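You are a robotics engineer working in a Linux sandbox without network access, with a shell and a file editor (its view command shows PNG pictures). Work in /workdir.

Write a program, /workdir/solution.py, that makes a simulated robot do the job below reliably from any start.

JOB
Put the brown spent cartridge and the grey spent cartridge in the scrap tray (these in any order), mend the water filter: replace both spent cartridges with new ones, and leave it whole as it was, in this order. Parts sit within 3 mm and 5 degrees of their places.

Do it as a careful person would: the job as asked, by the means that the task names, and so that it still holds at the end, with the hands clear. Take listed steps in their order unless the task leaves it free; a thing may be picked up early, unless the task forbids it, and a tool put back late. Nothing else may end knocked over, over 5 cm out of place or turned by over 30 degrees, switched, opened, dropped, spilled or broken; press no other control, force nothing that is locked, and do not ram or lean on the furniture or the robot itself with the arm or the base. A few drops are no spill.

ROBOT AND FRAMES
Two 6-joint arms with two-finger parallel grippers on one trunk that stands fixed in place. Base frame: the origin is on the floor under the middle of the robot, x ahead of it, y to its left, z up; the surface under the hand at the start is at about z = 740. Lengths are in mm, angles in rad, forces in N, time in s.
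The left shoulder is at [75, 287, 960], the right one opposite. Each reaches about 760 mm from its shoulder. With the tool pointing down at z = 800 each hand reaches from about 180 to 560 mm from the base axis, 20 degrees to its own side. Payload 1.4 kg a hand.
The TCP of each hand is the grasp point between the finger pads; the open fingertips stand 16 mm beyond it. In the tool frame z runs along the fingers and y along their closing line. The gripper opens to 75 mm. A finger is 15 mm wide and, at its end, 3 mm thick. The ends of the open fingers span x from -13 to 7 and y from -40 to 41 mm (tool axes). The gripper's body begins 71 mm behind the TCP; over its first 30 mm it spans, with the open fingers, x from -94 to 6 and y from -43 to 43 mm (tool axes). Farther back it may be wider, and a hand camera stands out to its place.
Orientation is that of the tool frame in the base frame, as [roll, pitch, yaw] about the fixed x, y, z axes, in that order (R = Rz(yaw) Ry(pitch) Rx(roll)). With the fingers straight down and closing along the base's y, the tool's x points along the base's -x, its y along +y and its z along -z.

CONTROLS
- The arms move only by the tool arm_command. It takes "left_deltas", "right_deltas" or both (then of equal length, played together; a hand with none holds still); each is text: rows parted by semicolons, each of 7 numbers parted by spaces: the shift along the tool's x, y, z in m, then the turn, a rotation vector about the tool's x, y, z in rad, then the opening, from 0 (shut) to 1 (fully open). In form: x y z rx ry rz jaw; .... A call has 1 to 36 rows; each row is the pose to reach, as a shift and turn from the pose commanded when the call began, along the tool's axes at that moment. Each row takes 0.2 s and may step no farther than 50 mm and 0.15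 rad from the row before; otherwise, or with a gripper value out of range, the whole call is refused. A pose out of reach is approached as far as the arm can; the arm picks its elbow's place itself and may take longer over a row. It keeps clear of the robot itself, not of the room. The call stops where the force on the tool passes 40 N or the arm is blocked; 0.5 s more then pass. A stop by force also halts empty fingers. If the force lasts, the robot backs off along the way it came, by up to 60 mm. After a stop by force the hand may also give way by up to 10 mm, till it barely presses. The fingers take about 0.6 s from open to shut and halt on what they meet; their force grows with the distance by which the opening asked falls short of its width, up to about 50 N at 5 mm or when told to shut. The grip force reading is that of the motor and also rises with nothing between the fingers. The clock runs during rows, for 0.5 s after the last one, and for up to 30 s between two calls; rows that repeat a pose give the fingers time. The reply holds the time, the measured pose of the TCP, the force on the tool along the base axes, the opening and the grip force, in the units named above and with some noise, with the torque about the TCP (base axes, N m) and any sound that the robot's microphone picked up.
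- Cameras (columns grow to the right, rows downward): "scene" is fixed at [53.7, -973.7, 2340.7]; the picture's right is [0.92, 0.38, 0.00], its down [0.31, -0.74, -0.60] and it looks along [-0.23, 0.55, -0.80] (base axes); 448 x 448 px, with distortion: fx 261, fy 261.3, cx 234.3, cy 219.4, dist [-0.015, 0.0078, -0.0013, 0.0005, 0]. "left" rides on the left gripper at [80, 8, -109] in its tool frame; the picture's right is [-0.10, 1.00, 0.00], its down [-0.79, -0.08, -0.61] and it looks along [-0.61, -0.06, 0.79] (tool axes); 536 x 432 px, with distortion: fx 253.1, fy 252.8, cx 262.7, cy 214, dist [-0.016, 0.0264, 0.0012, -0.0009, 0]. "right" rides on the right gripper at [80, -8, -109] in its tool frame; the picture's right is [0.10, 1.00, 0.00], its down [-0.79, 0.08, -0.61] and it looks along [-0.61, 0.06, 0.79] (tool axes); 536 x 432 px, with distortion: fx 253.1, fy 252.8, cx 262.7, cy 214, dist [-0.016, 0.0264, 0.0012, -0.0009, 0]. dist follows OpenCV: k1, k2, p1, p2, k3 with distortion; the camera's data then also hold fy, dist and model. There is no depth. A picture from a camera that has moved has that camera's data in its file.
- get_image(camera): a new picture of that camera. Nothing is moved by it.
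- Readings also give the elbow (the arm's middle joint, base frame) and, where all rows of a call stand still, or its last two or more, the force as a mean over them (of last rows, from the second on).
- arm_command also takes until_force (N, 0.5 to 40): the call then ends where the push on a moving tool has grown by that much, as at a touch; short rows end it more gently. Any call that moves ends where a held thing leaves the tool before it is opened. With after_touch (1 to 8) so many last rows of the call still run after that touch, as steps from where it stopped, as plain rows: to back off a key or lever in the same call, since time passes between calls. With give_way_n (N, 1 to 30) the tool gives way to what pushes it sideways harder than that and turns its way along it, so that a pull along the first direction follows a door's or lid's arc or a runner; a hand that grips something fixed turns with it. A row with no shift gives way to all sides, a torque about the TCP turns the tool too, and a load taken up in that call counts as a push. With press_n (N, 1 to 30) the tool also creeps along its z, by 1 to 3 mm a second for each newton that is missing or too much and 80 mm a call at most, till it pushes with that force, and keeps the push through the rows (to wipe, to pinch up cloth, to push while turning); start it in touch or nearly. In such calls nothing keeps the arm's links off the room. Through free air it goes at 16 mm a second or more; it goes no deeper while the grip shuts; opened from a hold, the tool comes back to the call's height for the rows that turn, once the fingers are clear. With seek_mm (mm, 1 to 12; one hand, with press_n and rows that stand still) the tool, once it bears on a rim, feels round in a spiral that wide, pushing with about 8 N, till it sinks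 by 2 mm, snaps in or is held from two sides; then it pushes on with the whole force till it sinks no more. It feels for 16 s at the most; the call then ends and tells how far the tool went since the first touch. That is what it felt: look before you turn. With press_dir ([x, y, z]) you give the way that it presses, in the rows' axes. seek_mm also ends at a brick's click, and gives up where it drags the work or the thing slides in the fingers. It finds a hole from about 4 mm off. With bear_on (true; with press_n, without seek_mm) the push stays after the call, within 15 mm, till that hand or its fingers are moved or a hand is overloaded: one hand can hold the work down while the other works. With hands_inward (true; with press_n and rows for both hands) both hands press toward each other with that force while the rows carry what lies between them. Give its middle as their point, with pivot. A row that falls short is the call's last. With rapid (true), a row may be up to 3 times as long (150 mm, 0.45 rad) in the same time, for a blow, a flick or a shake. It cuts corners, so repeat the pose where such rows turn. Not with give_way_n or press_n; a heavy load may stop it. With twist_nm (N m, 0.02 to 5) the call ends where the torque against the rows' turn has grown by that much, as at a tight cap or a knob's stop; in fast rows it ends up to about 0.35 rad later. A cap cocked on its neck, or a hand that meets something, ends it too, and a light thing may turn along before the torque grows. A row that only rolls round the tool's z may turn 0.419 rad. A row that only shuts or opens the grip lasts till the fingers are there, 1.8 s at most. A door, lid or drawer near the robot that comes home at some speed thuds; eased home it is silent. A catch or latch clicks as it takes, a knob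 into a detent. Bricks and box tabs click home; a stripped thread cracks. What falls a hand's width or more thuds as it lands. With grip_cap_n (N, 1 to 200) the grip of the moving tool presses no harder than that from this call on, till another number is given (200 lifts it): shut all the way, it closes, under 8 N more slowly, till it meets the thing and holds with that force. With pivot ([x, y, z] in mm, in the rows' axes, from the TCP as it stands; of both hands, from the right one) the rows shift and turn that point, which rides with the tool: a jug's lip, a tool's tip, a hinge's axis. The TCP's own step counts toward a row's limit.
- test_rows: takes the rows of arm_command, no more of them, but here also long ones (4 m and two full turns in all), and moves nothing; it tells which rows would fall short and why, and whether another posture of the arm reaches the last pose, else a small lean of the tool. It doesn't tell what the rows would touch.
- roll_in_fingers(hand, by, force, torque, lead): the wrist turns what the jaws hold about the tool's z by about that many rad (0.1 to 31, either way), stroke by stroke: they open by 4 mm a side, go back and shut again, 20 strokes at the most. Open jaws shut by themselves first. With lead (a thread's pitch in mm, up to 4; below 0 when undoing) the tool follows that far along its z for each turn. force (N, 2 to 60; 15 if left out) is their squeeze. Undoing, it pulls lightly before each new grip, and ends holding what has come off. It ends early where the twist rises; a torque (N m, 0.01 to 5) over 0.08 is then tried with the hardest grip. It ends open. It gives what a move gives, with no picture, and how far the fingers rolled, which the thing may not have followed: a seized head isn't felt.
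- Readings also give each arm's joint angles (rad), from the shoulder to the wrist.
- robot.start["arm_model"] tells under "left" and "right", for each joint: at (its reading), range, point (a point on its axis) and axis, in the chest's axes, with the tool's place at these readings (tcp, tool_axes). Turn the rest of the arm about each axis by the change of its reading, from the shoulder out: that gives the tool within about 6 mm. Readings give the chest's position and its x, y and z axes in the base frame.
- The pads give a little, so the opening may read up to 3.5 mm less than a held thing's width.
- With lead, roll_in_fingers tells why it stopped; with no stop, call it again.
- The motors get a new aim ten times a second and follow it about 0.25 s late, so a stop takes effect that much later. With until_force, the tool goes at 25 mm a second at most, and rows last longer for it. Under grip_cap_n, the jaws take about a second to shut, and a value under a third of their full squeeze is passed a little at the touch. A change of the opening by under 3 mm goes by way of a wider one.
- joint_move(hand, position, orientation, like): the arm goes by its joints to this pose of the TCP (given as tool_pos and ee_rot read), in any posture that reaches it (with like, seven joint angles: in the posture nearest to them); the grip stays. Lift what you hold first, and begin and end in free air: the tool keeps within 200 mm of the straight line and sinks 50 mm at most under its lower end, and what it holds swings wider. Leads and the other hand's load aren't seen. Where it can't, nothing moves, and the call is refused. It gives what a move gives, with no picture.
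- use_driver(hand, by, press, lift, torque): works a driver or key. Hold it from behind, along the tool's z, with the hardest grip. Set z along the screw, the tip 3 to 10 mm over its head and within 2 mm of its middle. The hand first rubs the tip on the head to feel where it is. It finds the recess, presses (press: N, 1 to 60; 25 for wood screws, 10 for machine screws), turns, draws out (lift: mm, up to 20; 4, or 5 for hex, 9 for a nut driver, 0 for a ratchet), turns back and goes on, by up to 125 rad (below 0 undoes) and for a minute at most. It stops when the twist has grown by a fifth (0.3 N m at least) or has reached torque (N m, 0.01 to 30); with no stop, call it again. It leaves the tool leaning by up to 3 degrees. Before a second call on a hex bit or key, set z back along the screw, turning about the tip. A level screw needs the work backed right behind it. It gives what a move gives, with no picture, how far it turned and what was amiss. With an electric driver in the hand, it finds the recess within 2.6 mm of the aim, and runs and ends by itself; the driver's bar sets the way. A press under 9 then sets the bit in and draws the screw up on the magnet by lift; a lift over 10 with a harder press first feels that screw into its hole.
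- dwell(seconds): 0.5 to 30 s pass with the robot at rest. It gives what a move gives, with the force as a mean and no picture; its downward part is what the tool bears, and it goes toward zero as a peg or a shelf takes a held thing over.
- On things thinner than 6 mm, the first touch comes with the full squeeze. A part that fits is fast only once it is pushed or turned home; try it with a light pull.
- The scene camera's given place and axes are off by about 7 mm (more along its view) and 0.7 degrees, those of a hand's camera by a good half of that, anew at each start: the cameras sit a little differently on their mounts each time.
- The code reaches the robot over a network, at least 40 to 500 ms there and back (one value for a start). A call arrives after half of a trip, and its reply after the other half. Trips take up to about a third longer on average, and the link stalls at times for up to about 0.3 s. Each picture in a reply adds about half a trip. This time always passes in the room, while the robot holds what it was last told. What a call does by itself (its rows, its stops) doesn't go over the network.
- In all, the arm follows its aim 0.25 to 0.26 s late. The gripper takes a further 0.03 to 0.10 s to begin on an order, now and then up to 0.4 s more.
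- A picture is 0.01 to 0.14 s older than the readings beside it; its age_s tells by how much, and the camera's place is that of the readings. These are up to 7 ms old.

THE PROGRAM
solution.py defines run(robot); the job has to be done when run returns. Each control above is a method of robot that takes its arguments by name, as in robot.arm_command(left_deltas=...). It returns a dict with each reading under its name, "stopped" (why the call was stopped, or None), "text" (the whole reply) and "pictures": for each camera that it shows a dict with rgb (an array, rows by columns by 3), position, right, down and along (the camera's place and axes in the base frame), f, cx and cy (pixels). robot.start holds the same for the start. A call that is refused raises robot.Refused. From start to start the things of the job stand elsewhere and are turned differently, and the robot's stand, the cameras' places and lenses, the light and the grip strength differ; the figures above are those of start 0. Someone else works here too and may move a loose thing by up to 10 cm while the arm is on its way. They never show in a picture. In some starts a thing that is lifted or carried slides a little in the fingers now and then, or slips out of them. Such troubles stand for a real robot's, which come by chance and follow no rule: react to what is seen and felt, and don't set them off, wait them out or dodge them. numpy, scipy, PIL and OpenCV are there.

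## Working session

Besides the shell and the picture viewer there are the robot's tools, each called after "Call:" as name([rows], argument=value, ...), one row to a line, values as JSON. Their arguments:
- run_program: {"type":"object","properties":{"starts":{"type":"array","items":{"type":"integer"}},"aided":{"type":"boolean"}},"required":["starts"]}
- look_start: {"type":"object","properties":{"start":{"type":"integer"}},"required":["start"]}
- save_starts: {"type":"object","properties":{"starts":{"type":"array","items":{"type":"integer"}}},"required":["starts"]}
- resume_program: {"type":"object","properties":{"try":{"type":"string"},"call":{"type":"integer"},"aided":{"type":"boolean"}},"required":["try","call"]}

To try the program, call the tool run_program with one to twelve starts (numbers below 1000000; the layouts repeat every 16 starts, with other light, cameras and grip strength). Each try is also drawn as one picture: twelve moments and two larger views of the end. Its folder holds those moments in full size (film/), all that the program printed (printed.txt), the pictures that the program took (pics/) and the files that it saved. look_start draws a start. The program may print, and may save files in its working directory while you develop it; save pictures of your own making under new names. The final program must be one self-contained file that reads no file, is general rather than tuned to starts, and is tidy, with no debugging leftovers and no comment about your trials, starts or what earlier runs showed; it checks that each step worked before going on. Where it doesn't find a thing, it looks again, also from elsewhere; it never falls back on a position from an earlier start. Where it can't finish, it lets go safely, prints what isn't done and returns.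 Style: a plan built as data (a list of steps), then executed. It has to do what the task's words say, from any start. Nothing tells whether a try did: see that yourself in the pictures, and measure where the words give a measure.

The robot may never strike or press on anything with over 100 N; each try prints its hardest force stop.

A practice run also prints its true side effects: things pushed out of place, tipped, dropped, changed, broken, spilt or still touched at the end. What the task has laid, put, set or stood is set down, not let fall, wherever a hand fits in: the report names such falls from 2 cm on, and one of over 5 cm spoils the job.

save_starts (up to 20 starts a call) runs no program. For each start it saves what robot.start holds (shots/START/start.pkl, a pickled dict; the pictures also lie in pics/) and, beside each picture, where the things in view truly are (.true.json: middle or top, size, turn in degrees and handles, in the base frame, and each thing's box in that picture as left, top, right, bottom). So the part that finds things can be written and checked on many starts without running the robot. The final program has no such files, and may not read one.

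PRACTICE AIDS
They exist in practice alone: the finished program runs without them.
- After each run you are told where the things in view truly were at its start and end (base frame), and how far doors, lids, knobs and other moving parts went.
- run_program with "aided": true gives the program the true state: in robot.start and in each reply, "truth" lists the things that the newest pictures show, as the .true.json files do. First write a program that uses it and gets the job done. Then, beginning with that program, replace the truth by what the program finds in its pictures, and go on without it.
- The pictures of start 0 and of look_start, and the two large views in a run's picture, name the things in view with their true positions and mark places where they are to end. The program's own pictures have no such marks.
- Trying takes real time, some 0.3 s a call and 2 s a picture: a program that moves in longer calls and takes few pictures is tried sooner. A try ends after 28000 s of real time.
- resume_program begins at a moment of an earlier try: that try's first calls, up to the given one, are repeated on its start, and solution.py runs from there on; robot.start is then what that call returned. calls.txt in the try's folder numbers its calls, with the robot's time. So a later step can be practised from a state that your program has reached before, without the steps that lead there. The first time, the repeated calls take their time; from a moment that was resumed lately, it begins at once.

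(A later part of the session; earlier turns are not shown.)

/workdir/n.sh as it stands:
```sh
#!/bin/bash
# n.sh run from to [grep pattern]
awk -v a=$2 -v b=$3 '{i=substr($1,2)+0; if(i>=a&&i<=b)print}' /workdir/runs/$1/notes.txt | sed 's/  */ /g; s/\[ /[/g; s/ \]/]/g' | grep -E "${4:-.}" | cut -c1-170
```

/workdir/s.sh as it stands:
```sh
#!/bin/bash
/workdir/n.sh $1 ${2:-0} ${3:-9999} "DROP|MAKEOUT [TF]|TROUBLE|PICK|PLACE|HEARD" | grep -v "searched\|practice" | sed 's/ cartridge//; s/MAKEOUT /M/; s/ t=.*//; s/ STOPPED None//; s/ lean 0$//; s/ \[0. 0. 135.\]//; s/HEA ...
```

```bash
cd /workdir && cat src/p6_planning.py src/p8_plan.py
```

```text
# ---------------------------------------------------------------- choosing grips, places and ways

TABLE_TOP = box((-2000, 2000), (-2000, 2000), (0, TABLE))
FARTHEST_GRIP = 680.0   # from the foot of an arm
STOPOVER_COST = 12.0


@dataclass
class Goal:
    """The poses at which a thing may be left, in the frame of a landmark or else of the base."""
    landmark: Thing
    local: np.ndarray
    costs: np.ndarray

    def poses(self):
        return self.local if self.landmark is None else self.landmark.pose() @ self.local


def shortfall(value, enough):
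    """0 where the value is enough, rising to 1 where it is zero."""
    return np.clip(1 - value / enough, 0, 1)


def headroom(thing, landmark):
    """How far a thing has to go straight up to come free."""
    if landmark is None or landmark.shape is not JUG:
        return 50.0
    return 45.0 if thing.shape is LID else 120.0


def clearance(boxes, arm, joints, balls):
    """The least gap between the furniture or the boxes and an arm with these balls at its tool."""
    elbow, wrist, hand, tool = arm_frames(arm.side, joints)
    forearm = np.linspace(elbow[..., :3, 3], wrist[..., :3, 3], 4, axis=-2)
    centres = np.concatenate([apply(tool, balls[:, :3]), forearm, apply(hand, WRIST_MOTOR)], -2)
    radii = np.r_[balls[:, 3], np.full(5, 42)]
    return (distance_to(boxes + TRUNK + [TABLE_TOP], centres) - radii).min(-1)


def strain(world, arm, thing, grips, goal, more_boxes=()):
    """The cost of having a thing at each pose of a goal (rows) in each grip (columns)."""
    lifts = shift(z=np.array([0, headroom(thing, goal.landmark)]))[:, None]
    boxes, poses = [*world.boxes(without=[thing]), *more_boxes], lifts @ goal.poses()
    costs = np.full((len(goal.local), len(grips)), np.inf)
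    for cost, grip in zip(costs.T, grips):
        joints = solve_joints(arm.side, poses @ grip.tool)
        leeway = arm.leeway(joints).min(0)
        able = leeway > 0
        if able.any():
            joints, leeway = joints[:, able], leeway[able]
            closing = np.linspace(grip.opening, grip.width, 4)
            gap = clearance(boxes, arm, joints[0], gripper_balls(*closing))
            bend = arm.as_read(joints)[..., 2].min(0) - JOINTS_LOW[2]
            cost[able] = (np.interp(gap, [-7, 2, 3, 15], [60, 25, 4.8, 0], left=np.inf)
                          + 4 * shortfall(leeway, 0.15) + 8 * shortfall(bend, 0.5) ** 2)
    return costs + goal.costs[:, None]


def table_spots(world, thing, attitude=np.eye(4)):
    """Free places for a thing on the table; the best have room all round and are in easy reach."""
    boxes, balls = world.boxes(without=[thing]) + TRUNK, thing.shape.balls
    room = np.minimum(*(distance_to(boxes, MAP_POINTS + [0, 0, TABLE + z]) for z in (20, 60)))
    places = MAP_POINTS[::5, ::5][room[::5, ::5] > 45]
    x, y, _ = places[world.inland(places[:, :2]) > 50].T
    poses = shift(x, y, TABLE)[:, None] @ turn(Z, np.arange(16) * np.pi / 8) @ attitude
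    poses = poses.reshape(-1, 4, 4)
    centres = apply(poses, balls[:, :3])[..., :2]
    cells = (centres - MAP_POINTS[0, 0, :2]) / CELL
    gap = (ndimage.map_coordinates(room, cells.T, order=1).T - balls[:, 3]).min(1)
    inland = (world.inland(centres) - balls[:, 3]).min(1) + 15
    spare = FARTHEST_GRIP - norm(np.abs(poses[:, :2, 3]) - ARM_BASE[:2], axis=1)
    costs = 8 * shortfall(gap, 60) + 6 * shortfall(inland, 60) + 10 * shortfall(spare, 140)
    free = (gap > 12) & (inland > 0)
    return Goal(None, poses[free], costs[free])


def tray_spots(world, thing):
    """Free places for a cartridge in the tray; the first one has to leave a place within reach."""
    places = lattice([-35, 35], [-52, -18, 18, 52], [TRAY_FLOOR])
    local = shift(*places.T)[:, None] @ turn(Z, np.arange(24) * np.pi / 12)
    middles = apply(world.tray.pose(), places + [0, 0, 50])

    def spots(boxes, costs=0.0):
        gap = distance_to(boxes, middles) - 28
        costs = np.where(gap > 0, costs + 3 * shortfall(gap, 30), np.inf)
        free = costs < np.inf
        return Goal(world.tray, local[free].reshape(-1, 4, 4), np.repeat(costs[free], 24))

    boxes, onward = world.boxes(without=[thing, world.tray]), np.zeros(len(places))
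    if (distance_to(boxes, middles) > 0).all():
        grips = [grip for grip in thing.shape.grips if grip.width < 15]
        for index, pose in enumerate(world.tray.pose() @ local[:, 0]):
            taken = [(pose @ frame, half) for frame, half in thing.shape.boxes]
            onward[index] = min(strain(world, arm, thing, grips, spots(taken), taken).min(initial=30)
                                for arm in world.arms)
    return spots(boxes, onward - onward.min())


def best_hold(world, thing, goal):
    """The cheapest way to take a thing straight to a goal: cost, arm, grip."""
    best, grips = (np.inf, None, None), thing.grips()
    here = Goal(thing.support, thing.local[None], np.zeros(1))
    for arm in world.arms:
        taking = strain(world, arm, thing, grips, here)[0] + [grip.cost for grip in grips]
        for cost, grip in sorted(zip(taking, grips), key=itemgetter(0)):
            if thing.tumbled and cost < best[0]:
                cost = max(cost, strain(world, arm, thing, [grip.drawn_back()], here).item())
            if cost + goal.costs.min(initial=np.inf) < best[0]:
                cost += strain(world, arm, thing, [grip], goal).min()
                best = min(best, (cost, arm, grip), key=itemgetter(0))
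    return best


def best_place(world, thing, goal):
    """The cheapest pose of a goal for a thing as it sits in the hand: cost, landmark, pose."""
    arm = thing.support
    costs = strain(world, arm, thing, [Grip(thing.grip(), arm.opening, 0)], goal)[:, 0]
    if not np.isfinite(costs).any():
        return np.inf, None, None
    return costs.min(), goal.landmark, goal.local[costs.argmin()]


def stopovers(world, thing, goal, grips, attitude=np.eye(4)):
    """Places on the table from which one of these grips can take a thing on to a goal."""
    spots, few = table_spots(world, thing, attitude), np.argsort(goal.costs)[:300]
    goal = Goal(goal.landmark, goal.local[few], goal.costs[few])
    onward = np.full(len(spots.local), np.inf)
    for arm in world.arms:
        leaving = strain(world, arm, thing, grips, goal).min(0, initial=np.inf)
        leaving += [grip.cost for grip in grips]
        for index in np.argsort(leaving)[:6]:
            taking = strain(world, arm, thing, [grips[index]], spots)[:, 0]
            onward = np.minimum(onward, taking + leaving[index])
    able = onward < np.inf
    return Goal(None, spots.local[able], onward[able] + STOPOVER_COST)


def choose(best, world, thing, goal, bearable):
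    """The best hold or place on the way to a goal.

    If the straight way costs more than is bearable, the thing may first be stood on the table.
    A cartridge that can't even be stood up is first laid down in a handier direction.
    """
    options = [(np.inf,)]
    if thing.oriented or goal.landmark is not world.jug:
        options.append(best(world, thing, goal))
    if not options[-1][0] < bearable:
        goal = stopovers(world, thing, goal, thing.shape.grips)
        options.append(best(world, thing, goal))
    if thing.shape in CARTRIDGES and all(option[0] > 3 * STOPOVER_COST for option in options):
        plain = [grip for grip in grips_on_body(thing.pose()) if grip.cost <= 1]
        goal = stopovers(world, thing, goal, plain, thing.attitude())
        options.append(best(world, thing, goal))
    cost, *choice = min(options, key=itemgetter(0))
    if cost == np.inf:
        raise Trouble(f"no hand can take the {thing.name} there")
    return choice


def viewpoint(world, arms, thing, distance, used):
    """Arm and joints for a look at a thing, away from the camera places already used, or None."""
    yaw, tilt, scale = lattice(np.radians(np.arange(-180, 180, 20)),
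                               np.radians(np.arange(-10, 61, 10)), [0.85, 1, 1.2]).T
    centre, options = thing.centre(), []
    yaw, tilt = yaw + world.random.uniform(0, 0.35), tilt + world.random.uniform(-0.08, 0.08)
    tools = (shift(*centre) @ turn(Z, yaw) @ turn(Y, np.pi - tilt)
             @ shift(0.26 * scale * distance - 80, 0, 109 - 0.97 * scale * distance))
    points = apply(thing.pose(), thing.shape.face)
    points = points[world.random.choice(len(points), 16)]
    for arm in arms:
        joints, eyes = solve_joints(arm.side, tools), (tools @ arm.mount())[:, :3, 3]
        boxes = world.obstacles(arm, without=[thing]) + TRUNK
        hidden = 1 - np.mean([in_sight(point, eyes, boxes) for point in points], axis=0)
        able = ((arm.leeway(joints) > 0.02) & (hidden < 0.8)
                & (clearance(world.obstacles(arm), arm, joints, laden(world, arm)) > 40))
        cost = (norm(joints - arm.joints(), axis=1) + 3 * np.abs(scale - 1) + 12 * hidden
                + 3 * np.abs(tilt - 0.1) + 0.5 * norm(joints[:, 4:], axis=1)
                + 4 * shortfall(joints[:, 2] - JOINTS_LOW[2], 0.45))
        for eye in used:
            cost += 8 * shortfall(norm(eyes - eye, axis=1), 0.6 * distance)
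        cost[~able] = np.inf
        options.append((cost.min(), arm, joints[cost.argmin()]))
    cost, arm, joints = min(options, key=itemgetter(0))
    return (arm, joints) if cost < np.inf else None


def laden(world, arm):
    """The gripper and its load as balls in the tool frame."""
    balls, load = gripper_balls(arm.opening), world.load(arm)
    if load is None:
        return balls
    centres = apply(inv(arm.tool()) @ load.pose(), load.shape.balls[:, :3])
    return np.vstack([balls, np.c_[centres, load.shape.balls[:, 3]]])


def route(world, arm, goal, margin=30):
    """Joint angles through which an arm gets to the given ones, if need be with less margin."""
    boxes, balls = world.obstacles(arm), laden(world, arm)
    ends = np.array([arm.joints(), goal])
    end_gaps, end_points = clearance(boxes, arm, ends, balls), tool_pose(arm.side, ends)[:, :3, 3]

    def clear(joints):
        away = norm(tool_pose(arm.side, joints)[:, None, :3, 3] - end_points, axis=2)
        wanted = np.minimum((end_gaps - 2 + 0.2 * away).min(1), margin)
        return clearance(boxes, arm, joints, balls) > wanted

    random = world.random
    raised = shift(z=np.arange(25, 200, 25.0))[:, None] @ tool_pose(arm.side, ends)
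    between = ends[0] + (ends[1] - ends[0]) * random.uniform(-0.1, 1.1, (400, 1))
    stops = np.vstack([solve_joints(arm.side, raised.reshape(-1, 4, 4)),
                       between + random.normal(0, [0.2, 0.25, 0.25, 0.25, 0.1, 0.1], (400, 6))])
    stops = np.vstack([ends, stops[(arm.leeway(stops) > 0) & clear(stops)][:90]])
    marks = apply(tool_pose(arm.side, stops), 100 * np.eye(3)).reshape(len(stops), -1)
    marks = np.c_[marks, 200 * stops]
    lengths, checked = norm(marks[:, None] - marks, axis=2) + 30, set()
    while True:
        total, following = dijkstra(lengths, indices=1, return_predecessors=True)
        if total[0] == np.inf and margin > 10:
            return route(world, arm, goal, margin - 10)
        if total[0] == np.inf:
            raise Trouble(f"the {arm.name} arm has no clear way")
        path = [0]
        while path[-1] != 1:
            path.append(following[path[-1]])
        for leg in set(zip(path, path[1:])) - checked:
            if not clear(np.linspace(*stops[list(leg)], int(lengths[leg] / 25) + 2)).all():
                lengths[leg] = lengths[leg[::-1]] = 0
                break
            checked.add(leg)
        else:
            return stops[path[1:]]
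# ---------------------------------------------------------------- the job

# A seat holds a part that is level and all the way down; sideways, the jug may have been nudged.
SEAT_TOLERANCE = np.array([9, 9, 4, 0.08, 0.08, 0.1])


@dataclass
class Step:
    text: str
    thing: str
    spots: callable     # (world, thing) -> the Goal
    done: callable      # (world, thing) -> whether the thing is as the step wants it


def on_table(world, thing):
    return thing.pose()[2, 3] < TABLE + 12 and lean(thing.pose()) < 0.1


def in_tray(world, thing):
    x, y, z = (inv(world.tray.pose()) @ thing.pose() @ [0, 0, 40, 1])[:3]
    return abs(x) < 50 and abs(y) < 70 and z < 55


def seating(text, name, seat):
    """The step that puts a part at its own place in the jug."""
    def spots(world, thing):
        return Goal(world.jug, seat[None], np.zeros(1))

    def done(world, thing):
        middle = shift(z=thing.shape.centre)
        offset = untwist(inv(world.jug.pose() @ seat @ middle) @ thing.pose() @ middle)
        return thing.home and (np.abs(offset) < SEAT_TOLERANCE).all()

    return Step(text, name, spots, done)


def build_plan():
    return [
        Step("take the lid off", "lid", table_spots, on_table),
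        Step("scrap the front spent cartridge", "front spent cartridge", tray_spots, in_tray),
        Step("scrap the rear spent cartridge", "rear spent cartridge", tray_spots, in_tray),
        seating("seat a new cartridge in the front socket", "first new cartridge", SOCKETS[0]),
        seating("seat a new cartridge in the rear socket", "second new cartridge", SOCKETS[1]),
        seating("click the lid on", "lid", LID_SEAT),
    ]


def run(robot):
    worker, steps = Worker(robot), build_plan()
    try:
        worker.get_ready()
        worker.find_everything()
        while steps:
            step = steps[0]
            worker.bring(worker.world.things[step.thing], step.spots, step.done)
            print(f"Done: {steps.pop(0).text}")
    except Trouble as trouble:
        print(f"Giving up: {trouble}")
    finally:
        worker.stand_back()
        for step in steps:
            print(f"Not done: {step.text}")
```

```bash
cd /workdir && cat src/p7_skills.py; ./s.sh 045_start74; ./s.sh 045_start76; ls runs/045_start74
```

```text
# ---------------------------------------------------------------- what the robot can do

PARKED = np.array([0.8, -0.3, 1.7, 1.3, 0, 0])
# Swing and wrist pitch of the left arm as it looks over the table; the right one mirrors it.
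SURVEY = ((0.35, 1.44), (-0.3, 1.44), (-0.95, 1.44), (-0.7, 1.25), (0.0, 1.25))
SURVEY_SHIFTS = ((0, 0), (0.25, 0.2), (-0.2, 0.3), (0.65, -0.1))    # of swing and shoulder
SOCKET_SEARCH = ((0, 0), (-2.5, 0), (2.5, 0), (0, -2.5), (0, 2.5))
NOTCH_SEARCH = 0.035 * np.array([0, 1, -1, -2, 2, 3, -3, -4, 4])
ATTEMPTS = 16
ERROR_DRIFT = np.repeat([0.0007, 0], [6, 8])


@dataclass
class Stroke:
    """One move in working a part into its seat; all in the seat's axes."""
    offset: tuple = (0, 0, 0)
    dip: tuple = (0, 0)         # of the part's x and y axes
    force: tuple = (0, 0, 0)
    at: tuple = (0, 0, 0)       # the point of the part that bears
    wiggle: float = 0.0

    def pose(self, side):
        return (shift(*np.multiply(self.offset, [1, side, 1])) @ turn(Y, self.dip[0])
                @ turn(X, -side * self.dip[1]))


# The lid fits more closely than the arm can aim. So one corner is dipped into the jug and slid
# into the jug's corner; the walls then guide the lid as it is laid flat and pressed.
LID_POISED = Stroke((-5, -4, 20), (0.05, 0.07))
LID_STROKES = (
    Stroke((-5, -4, 7), (0.05, 0.07), (0, 0, -3), (100, 45, 0)),
    Stroke((-5, 0, 7), (0.05, 0.07), (0, 4, -3), (100, 45, 0)),
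    Stroke((-5, 0, 5), (0.05, 0), (0, 3.5, -5), (100, 0, 0)),
    Stroke((0, 0, 5), (0.05, 0), (6, 0, -5), (100, 0, 0)),
    Stroke(force=(6, 0, -8), at=(10, 0, 0), wiggle=0.04),
    Stroke(force=(0, 0, -17), at=(10, 0, 0)),
)


class Worker:
    def __init__(self, robot):
        self.world = World(robot)
        self.parked = set()
        self.just_seen = []
        self.troubled = False
        self.survey_shifts = cycle(SURVEY_SHIFTS)
        for arm in self.world.arms:
            self.world.observe_fingers(View(arm, robot.start["pictures"][arm.name]))

    # Moving

    def park(self, arm):
        if arm not in self.parked:
            arm.fly(route(self.world, arm, PARKED * [arm.side, 1, 1, 1, 1, 1]))
            self.parked.add(arm)

    def travel(self, arm, joints):
        """Take an arm to these joint angles; the other one makes room unless it is busy."""
        other = self.world.other(arm)
        if self.world.load(other) is None:
            self.park(other)
        self.parked.discard(arm)
        arm.fly(route(self.world, arm, joints))
        self.world.loosen(arm, ERROR_DRIFT)

    def settle(self, arm, tool, point=(0, 0, 0), within=1.5):
        """Glide to a pose, and correct the aim till a point of the tool frame is in place."""
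        arm.glide(tool)
        for _ in range(4):
            if norm(arm.miss(tool, point) * [1, 1, 0.6]) > within:
                arm.learn_lag(tool)
                arm.glide(tool)

    def get_ready(self):
        """Raise both hands over anything on the table and turn them out of each other's way."""
        for arm in self.world.arms:
            if arm.tool()[2, 3] < TABLE + 250:
                arm.rise(TABLE + 270 - arm.tool()[2, 3])
            self.park(arm)

    # Looking

    def free_arms(self):
        return [arm for arm in self.world.arms if self.world.load(arm) is None]

    def survey(self):
        """Pictures of the whole table from the free hands, from other places each time."""
        views, (aside, forward) = [], next(self.survey_shifts)
        middle = (np.abs(MAP_POINTS[..., :2] - [500, 0]) < [180, 250]).all(-1)
        for arm in self.free_arms():
            arm.set_opening(0)
            colours = []
            for swing, pitch in SURVEY:
                self.travel(arm, np.array([arm.side * (swing + aside), forward - 0.13,
                                           1.57 - forward, pitch, 0, 0]))
                view = arm.view()
                shown = middle & (view.from_above(view.open_mask(), TABLE) > 0.99)
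                colours.append([view.from_above(channel, TABLE)[shown]
                                for channel in cv2.split(view.rgb)])
                views.append(view)
            arm.table_colour = table_colour(np.hstack(colours).T)
        return views

    def find_everything(self):
        world = self.world
        missing = [world.lid, world.tray, world.sheet, *world.cartridges[2:]]
        for _ in SURVEY_SHIFTS:
            views = self.survey()
            missing = [thing for thing in missing if not world.find(views, thing)]
            if not missing:
                world.map_table(views)
                return
        raise Trouble(f"the {missing[0].name} is nowhere to be seen")

    def look(self, arm, wanted=None):
        """Take a picture and learn from it. Returns the things that it shows."""
        self.just_seen = self.world.take_in(arm.view(), wanted)
        return self.just_seen

    def look_round(self, thing, scales):
        """Take free hands to one viewpoint after another, and yield the arm each time."""
        arms, used = self.free_arms(), []
        distance = 230 if thing.shape in CARTRIDGES else 300 if len(arms) == 2 else 400
        for scale in scales:
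            choice = viewpoint(self.world, arms, thing, scale * distance, used)
            if choice is not None:
                self.travel(*choice)
                used.append(choice[0].pose()[:3, 3])
                yield choice[0]
            for arm in set(self.world.arms) - set(arms):
                self.park(arm)

    def sure_of(self, thing):
        """Whether the last picture tells how to take a thing. The jug tells it for a spent one."""
        witness = thing.base if thing.shape is SPENT_CARTRIDGE else thing
        return bool({thing, witness} & set(self.just_seen)) and (thing.oriented or thing.tumbled)

    def locate(self, thing):
        """Look at a thing, from more sides if need be, till its pose is certain."""
        if thing.local is not None:
            for arm in self.look_round(thing, (1, 1, 1.4, 1, 1.7, 1)):
                self.look(arm, thing)
                if self.sure_of(thing):
                    return
        self.search(thing)
        raise Trouble(f"the {thing.name} had to be searched for")

    def views_of(self, thing, point, scales):
        """Pictures from several sides of a point at which a lost thing is supposed."""
        self.world.put(thing, None, shift(*point) @ shift(z=-thing.shape.centre), HANDLED)
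        return [arm.view() for arm in self.look_round(thing, scales)]

    def search(self, thing):
        """Look all over the table for a thing that has fallen or been moved."""
        def visits(point):
            return sum(norm(point - earlier) < 45 for earlier in thing.sought_at)

        world, views = self.world, self.survey()
        if not thing.shape.grips or thing is world.lid and thing.home:
            if world.find(views, thing):
                return
        else:
            world.lose(thing)
            views += self.views_of(thing, thing.lost_at, (1.7, 1.7, 1.7))
            world.forget(thing)
            for view in views:
                world.take_in(view)
            for point in sorted(islice(world.patches(views, thing), 8), key=visits)[:4]:
                close = self.views_of(thing, point, (1.1, 1.1, 1.1, 1.3))
                if len(close) >= 2 and world.make_out(close, thing):
                    thing.sought_at.clear()
                    return
                thing.sought_at.append(point)
            world.forget(thing)
        raise Trouble(f"the {thing.name} is nowhere to be seen")

    # Handling

    def pick(self, thing, arm, grip):
        """Grip a thing and lift it clear."""
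        world, lift, planned = self.world, headroom(thing, thing.support), thing.pose()

        def poised():
            """The tool just short of its grip: drawn back from a tumbled thing, else raised."""
            if not near(thing.pose(), planned, 15, 0.25):
                raise Trouble(f"the {thing.name} has moved")
            if thing.tumbled:
                return thing.pose() @ grip.drawn_back().tool
            return shift(z=24) @ thing.pose() @ grip.tool

        def approach():
            joints = solve_joints(arm.side, shift(z=21) @ poised())
            arm.set_opening(grip.opening)
            self.travel(arm, joints)
            return self.look(arm)

        if not {thing, thing.base} & set(approach()):
            self.locate(thing)
            approach()
        self.settle(arm, poised())
        self.look(arm)
        before, tool = poised(), thing.pose() @ grip.tool
        thing.missed_by.append(grip.tool)
        self.settle(arm, tool)
        if norm(arm.miss(tool)) < 8:
            arm.set_opening(0)
        if abs(arm.opening - grip.width) > 10:
            arm.set_opening(grip.opening)
            arm.glide(before)
            thing.oriented = False
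            if thing.tumbled:
                world.lose(thing)
            raise Trouble(f"the fingers missed the {thing.name}")
        thing.home, thing.missed_by = False, []
        world.loosen(thing.base, NUDGED)
        world.hold(thing, arm, thing.pose())
        arm.rise(lift)
        self.check_hold(thing)

    def check_hold(self, thing):
        """See how the thing now sits in the fingers. Returns all that the picture shows."""
        if thing.support.empty:
            raise Trouble(f"the {thing.name} has slipped out")
        self.world.let_slide(thing, SLID)
        return self.look(thing.support)

    def let_go(self, arm, thing, opening):
        arm.set_opening(min(opening, FULL_OPENING))
        arm.rise(thing.top() + 42 - arm.tool()[2, 3])

    def place(self, thing, landmark, local):
        """Set the held thing down at a pose in the landmark's frame and let go."""
        world, arm, above = self.world, thing.support, shift(z=headroom(thing, landmark))
        planned = target = local if landmark is None else landmark.pose() @ local
        self.travel(arm, solve_joints(arm.side, above @ planned @ thing.grip()))
        if landmark not in self.check_hold(thing) + [None]:
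            self.locate(landmark)
        if landmark is not None:
            target = landmark.pose() @ local
        if not near(target, planned, 12, 0.1):
            raise Trouble(f"the {landmark.name} has moved")
        if arm in self.parked:
            self.travel(arm, solve_joints(arm.side, above @ target @ thing.grip()))
            self.check_hold(thing)
        if landmark is world.jug:
            self.seat(thing, local)
        else:
            self.carry(thing, shift(z=12) @ target, within=2.5)
            arm.glide(shift(z=-4) @ target @ thing.grip(), stride=5)
            world.put(thing, None, target, HANDLED if lean(target) > 0.1 else SET_DOWN)
        self.let_go(arm, thing, arm.opening + 30)
        self.look(arm)

    def carry(self, thing, pose, within):
        self.settle(thing.support, pose @ thing.grip(), inv(thing.grip())[:3, 3], within)

    def stroke(self, thing, seat, stroke, side=1):
        seat, mirror = self.world.jug.pose() @ seat, np.array([1, side, 1])
        thing.support.press(seat @ stroke.pose(side) @ thing.grip(),
                            seat[:3, :3] @ (mirror * stroke.force),
                            apply(inv(thing.grip()), mirror * [stroke.at])[0], stroke.wiggle)

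    def seat(self, thing, seat):
        """Work the held thing into its seat in the jug, or else draw it back."""
        world, arm = self.world, thing.support
        thing.home = (self.click_on if thing is world.lid else self.insert)(thing, seat)
        world.loosen(world.jug, NUDGED if thing.home else 3 * NUDGED)
        if not thing.home:
            thing.refusals += 1
            thing.oriented = thing.refusals % 4 > 0     # in doubt, it is set down and taken anew
            top = (world.jug.pose() @ seat)[2, 3] + headroom(thing, world.jug)
            arm.rise(top - thing.pose()[2, 3])
            raise Trouble(f"the {thing.name} did not go home")
        arm.glide(shift(z=-1) @ arm.tool())
        world.put(thing, world.jug, inv(world.jug.pose()) @ thing.pose(), HANDLED)

    def insert(self, cartridge, socket):
        """Feel for the socket, turn the cartridge till its rib finds the notch and press it down.

        Returns whether it went in.
        """
        def sinks(seat, height):
            goal = jug.pose() @ seat @ shift(z=height)
            cartridge.support.glide(goal @ cartridge.grip(), stride=5)
            return (inv(goal) @ cartridge.pose())[2, 3] < 12

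        def enters(seat):
            self.carry(cartridge, jug.pose() @ seat @ shift(z=63), within=1.2)
            return sinks(seat, 34)

        jug = self.world.jug
        self.carry(cartridge, jug.pose() @ socket @ shift(z=80), within=2.5)
        self.check_hold(cartridge)
        if any(enters(socket @ shift(*offset)) for offset in SOCKET_SEARCH):
            for seat in socket @ turn(Z, NOTCH_SEARCH):
                if sinks(seat, 9) and sinks(seat, -2):
                    self.stroke(cartridge, seat, Stroke(force=(0, 0, -12)))
                    return True
        return False

    def click_on(self, lid, seat):
        """Work the lid into the jug and press it down. Returns whether it clicked."""
        side, lid.support.heard = (-1) ** lid.refusals, ""
        self.carry(lid, self.world.jug.pose() @ seat @ LID_POISED.pose(side), within=1.5)
        for stroke in LID_STROKES:
            self.stroke(lid, seat, stroke, side)
        return any(sound in lid.support.heard for sound in ("snap", "click"))

    def recover(self):
        """After a trouble: note what has slipped out, and lift the hands out of tight places."""
        world, self.just_seen = self.world, []
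        for arm in world.arms:
            if world.load(arm) is not None:
                arm.rest()
                if arm.empty:
                    world.lose(world.load(arm))
            gap = clearance(world.obstacles(arm), arm, arm.joints(), laden(world, arm))
            if gap < 10 or arm.tool()[2, 3] < TABLE + 130:
                arm.rise(50)

    def bring(self, thing, spots, done):
        """Move a thing to one of spots(world, thing), till done(world, thing) is seen to hold."""
        world = self.world
        for _ in range(ATTEMPTS):
            try:
                if self.troubled:
                    self.recover()
                    self.troubled = False
                if not thing.held:
                    if not self.sure_of(thing):
                        self.locate(thing)
                    if done(world, thing):
                        return
                    goal = spots(world, thing)
                    self.pick(thing, *choose(best_hold, world, thing, goal, STOPOVER_COST))
                goal = spots(world, thing)
                self.place(thing, *choose(best_place, world, thing, goal, 2 * STOPOVER_COST))
            except Trouble as trouble:
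                print(f"Trouble: {trouble}")
                self.troubled = True
        raise Trouble(f"{ATTEMPTS} attempts with the {thing.name} were in vain")

    def stand_back(self):
        """Set down whatever is still held, and take both hands clear."""
        world = self.world
        with suppress(Trouble):
            self.recover()
        for arm in world.arms:
            thing = world.load(arm)
            with suppress(Trouble):
                if thing is not None:
                    goal = table_spots(world, thing)
                    self.place(thing, *choose(best_place, world, thing, goal, np.inf))
            with suppress(Trouble):
                if world.load(arm) is not None:
                    arm.sink()
                    world.put(thing, None, thing.pose(), HANDLED)
                    self.let_go(arm, thing, FULL_OPENING)
        for arm in world.arms:
            with suppress(Trouble):
                self.park(arm)
[27] ^ R lid w18 t30 h-0;[39] pop;[40] v R lid None [350. -175. 740.];[41] DROP [443. -127.9 952.1];[83] MTrue;[85] ^ L front spent w32 t50 h-90;[96] v L front spent tray [35. -52. 4.];[115] ^ L rear spent w12 t50 h-0;[125] v L rear spent tray [35. 52. 4.];[150] TROUBLE the tray is nowhere to be seen;[151] v L rear spent tray [35. 52. 4.];[177] TROUBLE the tray is nowhere to be seen;[178] v L rear spent tray [35. 52. 4.];[204] TROUBLE the tray is nowhere to be seen;[205] v L rear spent None [250. -275. 740.];
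[27] ^ R lid w18 t10 h-0;[36] pop;[37] v R lid None [500. -525. 740.];[38] DROP [512.8 -331.8 979.8];[80] MTrue;[130] MTrue;[180] MTrue;
calls.txt
film
film.png
log.pkl
notes.txt
pics
printed.txt
solution.py
```

```bash
cd /workdir && cat runs/045_start74/printed.txt; cat runs/045_start76/printed.txt; ./n.sh 045_start74 84 152 | head -70; cat dev/x_drop.py
```

```text
practice drop
the tray is nowhere to be seen
the tray is nowhere to be seen
RuntimeError: repeats
practice drop
RuntimeError: repeats
[85] see r 190/233 d424 x1 o1 jug [434.4 52.3 811.1] -142.2 lean 0.3 | err [-4.6 9.3 0.1] 1.8 tilt 0
[85] see r 215/237 d319 x1 o1 lid [450.7 -126.5 756.5] -173.3 lean 0.8 | err [0.7 11.5 -1.5] 1.7 tilt 0
[85] see r 53/55 d421 x0 o1 front spent [477.4 89.5 827.8] -142.2 lean 0.1 | err [-5.6 10.5 -0.2] 1.8 tilt 0
[85] see r NO rear spent [406.5 34.4 828.2] -142.2 lean 0.2 | err [-4.5 9.4 0.2] 1.8 tilt 0
[85] best_hold 7.5 left 192
[85] PICK left front spent cartridge w32 tilt 50 head -90 t=160.2
[89] see l 414/512 d237 x1 o1 jug [434.6 52. 811.1] -142.2 lean 0.3 | err [-4.4 9. 0.1] 1.8 tilt 0
[89] see l NO lid [450.8 -126.8 756.4] -173.3 lean 0.8 | err [0.8 11.2 -1.6] 1.7 tilt 0
[89] see l NO tray [702.2 103.6 754.9] 135.9 lean 0.1 | err [-15.8 -13.4 -0.1] -89.1 tilt 0
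[89] see l 34/35 d201 x6 o1 front spent [477.6 89.5 827.6] -142.2 lean 0.2 | err [-5.4 10.5 -0.4] 1.8 tilt 0
[89] see l 41/48 d223 x2 o1 rear spent [406.6 34. 828.4] -142.2 lean 0.1 | err [-4.4 9. 0.4] 1.8 tilt 0
[89] see l NO first new c [589.4 -4. 782.2] 0.0 lean 0.1 | err [-8.6 9. -0.8] -108.0 tilt 0
[89] see l NO second new [365.1 -334. 783.5] -0.0 lean 0.1 | err [5.1 5. 0.5] 77.0 tilt 0
[90] glide l [476.7 90.9 891.3] miss [0.7 1.3 3.1] [0.2 -0. 0.2] F [0.3 -0.7 0.8] w 62.4
[91] glide l [476.7 90.9 891.3] miss [-0.3 1.1 1.1] [0.2 -0. 0.2] F [0.7 0.1 0.6] w 62.4
[92] see l 334/465 d219 x3 o1 jug [434.6 51.9 811.1] -142.2 lean 0.3 | err [-4.4 8.9 0.1] 1.8 tilt 0
[92] see l NO lid [450.7 -126.8 756.4] -173.3 lean 0.8 | err [0.7 11.2 -1.6] 1.7 tilt 0
[92] see l NO tray [702.3 103.6 754.9] 135.9 lean 0.1 | err [-15.7 -13.4 -0.1] -89.1 tilt 0
[92] see l NO front spent [477.7 89.5 827.4] -142.2 lean 0.3 | err [-5.3 10.5 -0.6] 1.8 tilt 0
[92] see l NO rear spent [406.7 34. 828.4] -142.2 lean 0.1 | err [-4.3 9. 0.4] 1.8 tilt 0
[92] see l NO first new c [589.5 -4.1 782.2] 0.0 lean 0.1 | err [-8.5 8.9 -0.8] -108.0 tilt 0
[92] see l NO second new [365.1 -334.1 783.5] -0.0 lean 0.1 | err [5.1 4.9 0.5] 77.0 tilt 0
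[93] glide l [476.8 91. 867.3] miss [-0.3 0.1 1.] [0.2 -0.1 0.1] F [0.6 0. 0.9] w 62.4
[95] glide l [476.3 91.2 987.3] miss [-4. 2.4 -12.] [0.8 2.1 0.1] F [-0.5 0. -2.7] w 31.5
[96] see l 198/215 d292 x0 o1 jug [434.7 51.6 811.1] -142.4 lean 0.3 | err [-4.3 8.6 0.1] 1.6 tilt 0
[96] see l NO lid [450.7 -126.8 756.4] -173.3 lean 0.8 | err [0.7 11.2 -1.6] 1.7 tilt 0
[96] see l 50/52 d409 x2 o1 tray [703.1 103.7 754.9] 136.0 lean 0.1 | err [-14.9 -13.3 -0.1] -89.0 tilt 0
[96] see l 118/136 d168 x0 o1 front spent [472.4 91.7 935.9] -142.1 lean 3.1 | err [-4.6 10.7 -0.1] 1.9 tilt 2
[96] see l 49/52 d269 x0 o1 rear spent [406.4 33.7 828.3] -142.3 lean 0.2 | err [-4.6 8.7 0.3] 1.7 tilt 0
[96] see l NO first new c [589.5 -4.1 782.2] 0.0 lean 0.1 | err [-8.5 8.9 -0.8] -108.0 tilt 0
[96] see l 74/81 d594 x1 o0 second new [365.1 -334.1 783.5] -0.0 lean 0.1 | err [5.1 4.9 0.5] 77.0 tilt 0
[96] PLACE left front spent cartridge tray [35. -52. 4.] lean 0
[98] see l NO tray [703.3 103.9 754.9] 136.0 lean 0.0 | err [-14.7 -13.1 -0.1] -89.0 tilt 0
[98] see l 122/138 d168 x0 o1 front spent [703.4 165.8 827.1] -104.5 lean 1.8 | err [-6.6 14.8 5.1] 1.5 tilt 1
[98] LOCATE tray
[100] see r 133/226 d340 x2 o1 jug [434.4 51.5 811.1] -142.2 lean 0.3 | err [-4.6 8.5 0.1] 1.8 tilt 0
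[100] see r NO tray [703.2 103.9 754.9] 136.0 lean 0.0 | err [-14.8 -13.1 -0.1] -89.0 tilt 0
[100] see r 57/64 d455 x3 o1 front spent [703. 166.3 822.7] -104.6 lean 2.2 | err [-7. 14.3 -0.3] 1.4 tilt 1
[100] RELOCATED first new c [595.7 2. 782.2] 109.5 lean 0.1 | err [-2.3 15. -0.8] 1.5 tilt 0
[100] see r 76/77 d306 x1 o1 first new c [595.3 1. 782.1] 109.8 lean 0.0 | err [-2.7 14. -0.9] 1.8 tilt 0
[103] see r 204/223 d339 x2 o1 jug [435.5 51.6 811.1] -142.4 lean 0.3 | err [-3.5 8.6 0.1] 1.6 tilt 0
[103] see r 39/51 d500 x0 o1 tray [704.3 103.4 754.9] 135.9 lean 0.1 | err [-13.7 -13.6 -0.1] -89.1 tilt 0
[103] see r 41/43 d411 x0 o1 first new c [595. 0.5 782.1] 109.8 lean 0.0 | err [-3. 13.5 -0.9] 1.8 tilt 0
[106] see l 59/96 d214 x1 o1 tray [704.8 103.8 754.9] 135.9 lean 0.1 | err [-13.2 -13.2 -0.1] -89.1 tilt 0
[106] see l 123/136 d168 x0 o1 front spent [705.4 167.6 823.5] -103.9 lean 1.9 | err [-7.6 12.6 -0.5] 1.1 tilt 1
[107] glide l [710.2 166.4 836.3] miss [-6.8 1.9 -6.2] [0.2 1.7 0.1] F [0.7 -0.4 0.1] w 31.5
[108] glide l [710.2 166.4 836.3] miss [-4.2 1. -4.8] [0.1 1. 0.2] F [-2.4 -0.1 -0.5] w 31.5
[109] glide l [710.2 166.4 836.3] miss [-0.3 0.9 -2.2] [0.1 0.3 0.1] F [-3.1 0.5 -1.3] w 31.5
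[110] glide l [710.2 166.4 820.3] miss [2.3 0.1 3.7] [0. -0.4 0.1] F [-0.1 -1.1 -0.2] w 31.5
[112] glide l [714.6 166.1 871.8] miss [-1.2 1.2 -6.8] [0.1 0.4 0.1] F [-1. -0.1 -1.1] w 61.4
[113] see l 66/89 d207 x1 o1 tray [705. 103.9 754.9] 135.8 lean 0.1 | err [-13. -13.1 -0.1] -89.2 tilt 0
[113] see l 105/113 d193 x1 o1 front spent [716.1 166.6 786.7] -104.1 lean 0.1 | err [-8.9 13.6 -0.3] 1.9 tilt 0
[113] LOCATE rear spent cartridge
[115] see l 490/491 d335 x4 o1 jug [435.9 50.8 811.2] -142.5 lean 0.4 | err [-3.1 7.8 0.2] 1.5 tilt 0
[115] see l 114/119 d401 x12 o1 lid [450.9 -128.6 757.5] -173.4 lean 1.0 | err [0.9 9.4 -0.5] 1.6 tilt 0
[115] see l 35/51 d477 x1 o1 tray [705.8 103.8 754.8] 135.8 lean 0.1 | err [-12.2 -13.2 -0.2] -89.2 tilt 0
[115] see l 38/46 d489 x0 o1 front spent [716.8 166.9 786.5] -104.1 lean 0.1 | err [-8.2 13.9 -0.5] 1.9 tilt 0
[115] see l 79/86 d284 x2 o1 rear spent [408.2 33.2 828.6] -142.4 lean 0.2 | err [-2.8 8.2 0.6] 1.6 tilt 0
[115] see l 71/76 d530 x1 o0 second new [365.8 -335. 783.6] -0.0 lean 0.1 | err [5.8 4. 0.6] 77.0 tilt 0
[115] best_hold 6.2 left 144
[115] PICK left rear spent cartridge w12 tilt 50 head -0 t=228.8
[118] see l 337/403 d269 x5 o1 jug [435.5 50.8 811.4] -142.3 lean 0.4 | err [-3.5 7.8 0.4] 1.7 tilt 0
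[118] see l NO tray [706. 104.3 754.6] 135.8 lean 0.1 | err [-12. -12.7 -0.4] -89.2 tilt 0
[118] see l NO front spent [716.9 167.6 786.4] -104.1 lean 0.1 | err [-8.1 14.6 -0.6] 1.9 tilt 0
[118] see l 32/42 d198 x0 o1 rear spent [407.7 33. 828.7] -142.3 lean 0.3 | err [-3.3 8. 0.7] 1.7 tilt 0
[118] see l NO first new c [595. -0.2 782.2] 109.8 lean 0.1 | err [-3. 12.8 -0.8] 1.8 tilt 0
[119] glide l [406. 27.9 892.6] miss [-0.4 0.6 2.7] [-0.3 0.3 0.1] F [0.3 0.6 0.1] w 41.5
[120] glide l [406. 27.9 892.6] miss [0.2 0.5 0.] [0. 0. 0.1] F [0.9 0.2 0.4] w 41.5
[121] see l 236/339 d255 x3 o1 jug [435.4 50.8 811.4] -142.3 lean 0.4 | err [-3.6 7.8 0.4] 1.7 tilt 0
[121] see l NO tray [705.9 104.5 754.6] 135.8 lean 0.1 | err [-12.1 -12.5 -0.4] -89.2 tilt 0
# practice only: open the fingers while carrying, once for each listed thing
DROPS = ["first new cartridge", "second new cartridge", "lid"]
_send, _place, DS = Arm.send, Worker.place, {}
def place(self, thing, *a):
    rng = DS.setdefault("rng", np.random.default_rng(int(abs(self.world.arms[0].given_mount[:3, :3].sum() * 1e7 + self.world.jug.local[0, 3] * 0)) % 100000 + SEED))
    if thing.name in DROPS and (thing.name != "lid" or a[0] is self.world.jug or LID_EARLY):
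        DROPS.remove(thing.name); DS["at"] = thing.support, rng.uniform(0.1, 1.0)
    return _place(self, thing, *a)
def send(self, aims):
    if DS.get("at", [0])[0] is self:
        n = max(1, int(len(aims) * DS.pop("at")[1]))
        _send(self, aims[:n]); note("DROP", self.tool()[:3, 3])
        self.set_opening(min(self.opening + 25, 75)); self.rest(); self.set_opening(0)
        raise Trouble("practice drop")
    return _send(self, aims)
Arm.send, Worker.place = send, place
SEED, LID_EARLY = 4, True
_print, SAID = print, []
def print(text):
    SAID.append(text)
    if len(set(SAID[-3:])) == 1 and len(SAID) > 2 and "home" not in text: raise RuntimeError("repeats")
    if not text.startswith(("Not done", "Done")) and "searched" not in text: _print(text.replace("Trouble: ", "").replace(" cartridge", "")[:75])
```

View /workdir/runs/045_start74/film.png

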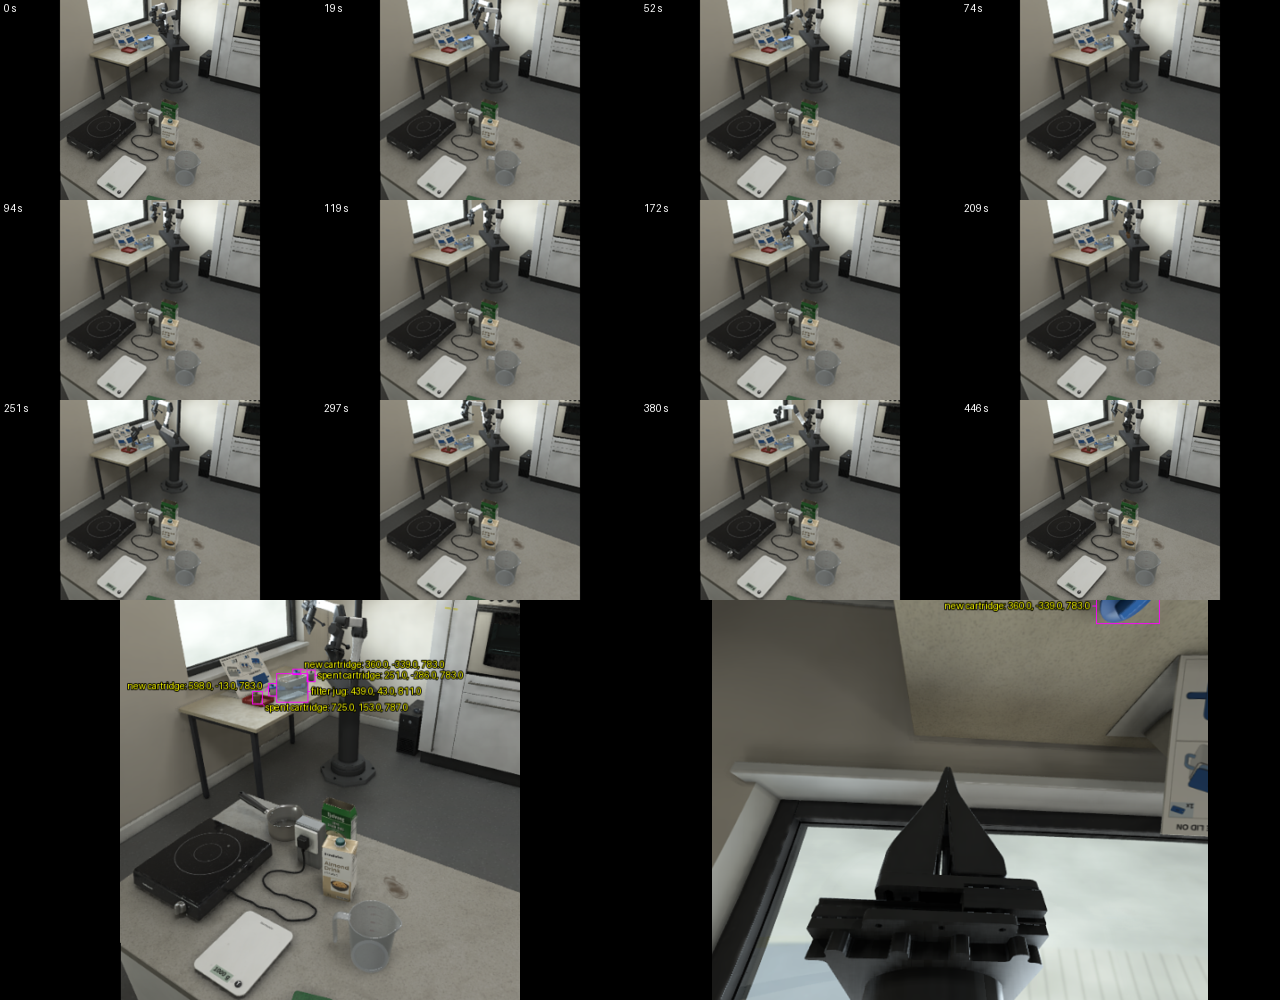

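```bash
cd /workdir && ./n.sh 045_start74 125 152 "tray|LOC|TROU|PLACE" | head -50; ls runs/045_start74/pics | sed -n 1,200p | tr '\n' ' '; cat dev/pics.py
```

```text
[125] see l NO tray [705.9 104.5 754.6] 135.8 lean 0.1 | err [-12.1 -12.5 -0.4] -89.2 tilt 0
[125] PLACE left rear spent cartridge tray [35. 52. 4.] lean 0
[127] see l NO tray [706.1 104.6 754.6] 135.8 lean 0.1 | err [-11.9 -12.4 -0.4] -89.2 tilt 0
[127] LOCATE tray
[129] see r NO tray [706.5 104.3 754.6] 135.8 lean 0.2 | err [-11.5 -12.7 -0.4] -89.2 tilt 0
[132] see r NO tray [706.6 104.4 754.6] 135.8 lean 0.1 | err [-11.4 -12.6 -0.4] -89.2 tilt 0
[134] see r NO tray [706.6 104.3 754.6] 135.8 lean 0.1 | err [-11.4 -12.7 -0.4] -89.2 tilt 0
[136] see r NO tray [706.7 104.3 754.6] 135.8 lean 0.1 | err [-11.3 -12.7 -0.4] -89.2 tilt 0
[138] see r NO tray [706.7 104.3 754.6] 135.8 lean 0.1 | err [-11.3 -12.7 -0.4] -89.2 tilt 0
[140] see r NO tray [706.6 104.3 754.6] 135.8 lean 0.1 | err [-11.4 -12.7 -0.4] -89.2 tilt 0
[140] SEARCH tray
[150] see r NO tray [710. 105. 755.] 135.0 lean 0.0 | err [-8. -12. 0.] -90.0 tilt 0
[150] see r NO tray [710. 105. 755.] 135.0 lean 0.0 | err [-8. -12. 0.] -90.0 tilt 0
[150] see r NO tray [710. 105. 755.] 135.0 lean 0.0 | err [-8. -12. 0.] -90.0 tilt 0
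[150] see r NO tray [710. 105. 755.] 135.0 lean 0.0 | err [-8. -12. 0.] -90.0 tilt 0
[150] see r NO tray [755. 65. 755.] 125.0 lean 0.0 | err [37. -52. 0.] 80.0 tilt 0
[150] see r NO tray [755. 65. 755.] 125.0 lean 0.0 | err [37. -52. 0.] 80.0 tilt 0
[150] see r NO tray [755. 65. 755.] 125.0 lean 0.0 | err [37. -52. 0.] 80.0 tilt 0
[150] see r NO tray [755. 65. 755.] 125.0 lean 0.0 | err [37. -52. 0.] 80.0 tilt 0
[150] find tray False
[150] TROUBLE the tray is nowhere to be seen
[151] PLACE left rear spent cartridge tray [35. 52. 4.] lean 0
000_left.json 000_left.png 000_right.json 000_right.png 000_scene.json 000_scene.png 006_left.json 006_left.png 009_left.json 009_left.png 011_left.json 011_left.png 013_left.json 013_left.png 016_left.json 016_left.png 021_right.json 021_right.png 023_right.json 023_right.png 025_right.json 025_right.png 028_right.json 028_right.png 030_right.json 030_right.png 033_right.json 033_right.png 036_right.json 036_right.png 042_right.json 042_right.png 048_right.json 048_right.png 058_left.json 058_left.png 060_left.json 060_left.png 063_left.json 063_left.png 065_left.json 065_left.png 067_left.json 067_left.png 071_right.json 071_right.png 073_right.json 073_right.png 076_right.json 076_right.png 078_right.json 078_right.png 080_right.json 080_right.png 083_right.json 083_right.png 087_left.json 087_left.png 091_right.json 091_right.png 094_right.json 094_right.png 096_right.json 096_right.png 098_right.json 098_right.png 101_right.json 101_right.png 104_right.json 104_right.png 109_left.json 109_left.png 112_left.json 112_left.png 117_left.json 117_left.png 119_left.json 119_left.png 122_right.json 122_right.png 125_right.json 125_right.png 129_left.json 129_left.png 137_left.json 137_left.png 139_left.json 139_left.png 143_left.json 143_left.png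 146_left.json 146_left.png 150_left.json 150_left.png 153_left.json 153_left.png 155_right.json 155_right.png 159_right.json 159_right.png 161_right.json 161_right.png 163_right.json 163_right.png 165_right.json 165_right.png 168_right.json 168_right.png 170_right.json 170_right.png 172_right.json 172_right.png 174_right.json 174_right.png 176_right.json 176_right.png 178_right.json 178_right.png 183_left.json 183_left.png 185_right.json 185_right.png 189_right.json 189_right.png 191_right.json 191_right.png 193_right.json 193_right.png 195_right.json 195_right.png 197_right.json 197_right.png 200_right.json 200_right.png 202_right.json 202_right.png 204_right.json 204_right.png 206_right.json 206_right.png 208_right.json 208_right.png 213_left.json 213_left.png 215_right.json 215_right.png 218_right.json 218_right.png 221_right.json 221_right.png 223_right.json 223_right.png 225_right.json 225_right.png 227_right.json 227_right.png 229_right.json 229_right.png 232_right.json 232_right.png 234_right.json 234_right.png 236_right.json 236_right.png 238_right.json 238_right.png 244_left.json 244_left.png 253_left.json 253_left.png # pics.py cols scale run:from-to ... : all logged pictures in the ranges (upright)
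from replay import *
a=[];k=float(sys.argv[2])
for spec in sys.argv[3:]:
    run,r=spec.split(':');lo,hi=map(int,r.split('-'));L=Replay(run).log
    for i in range(lo,hi+1):
        if L[i][0]=='get_image':
            im=list(L[i][2]['pictures'].values())[0]['rgb'][:300,:,::-1][::-1,::-1]
            im=cv2.resize(im,None,fx=k,fy=k,interpolation=cv2.INTER_CUBIC if k>1 else cv2.INTER_AREA);cv2.putText(im,run[-2:]+':'+str(i),(3,14),0,.5,(0,255,255));a.append(im)
mont(a,int(sys.argv[1]))
```

```bash
cd /workdir/dev && OMP_NUM_THREADS=1 python3 pics.py 3 0.75 045_start74:125-141
```

```text
(no output)
```

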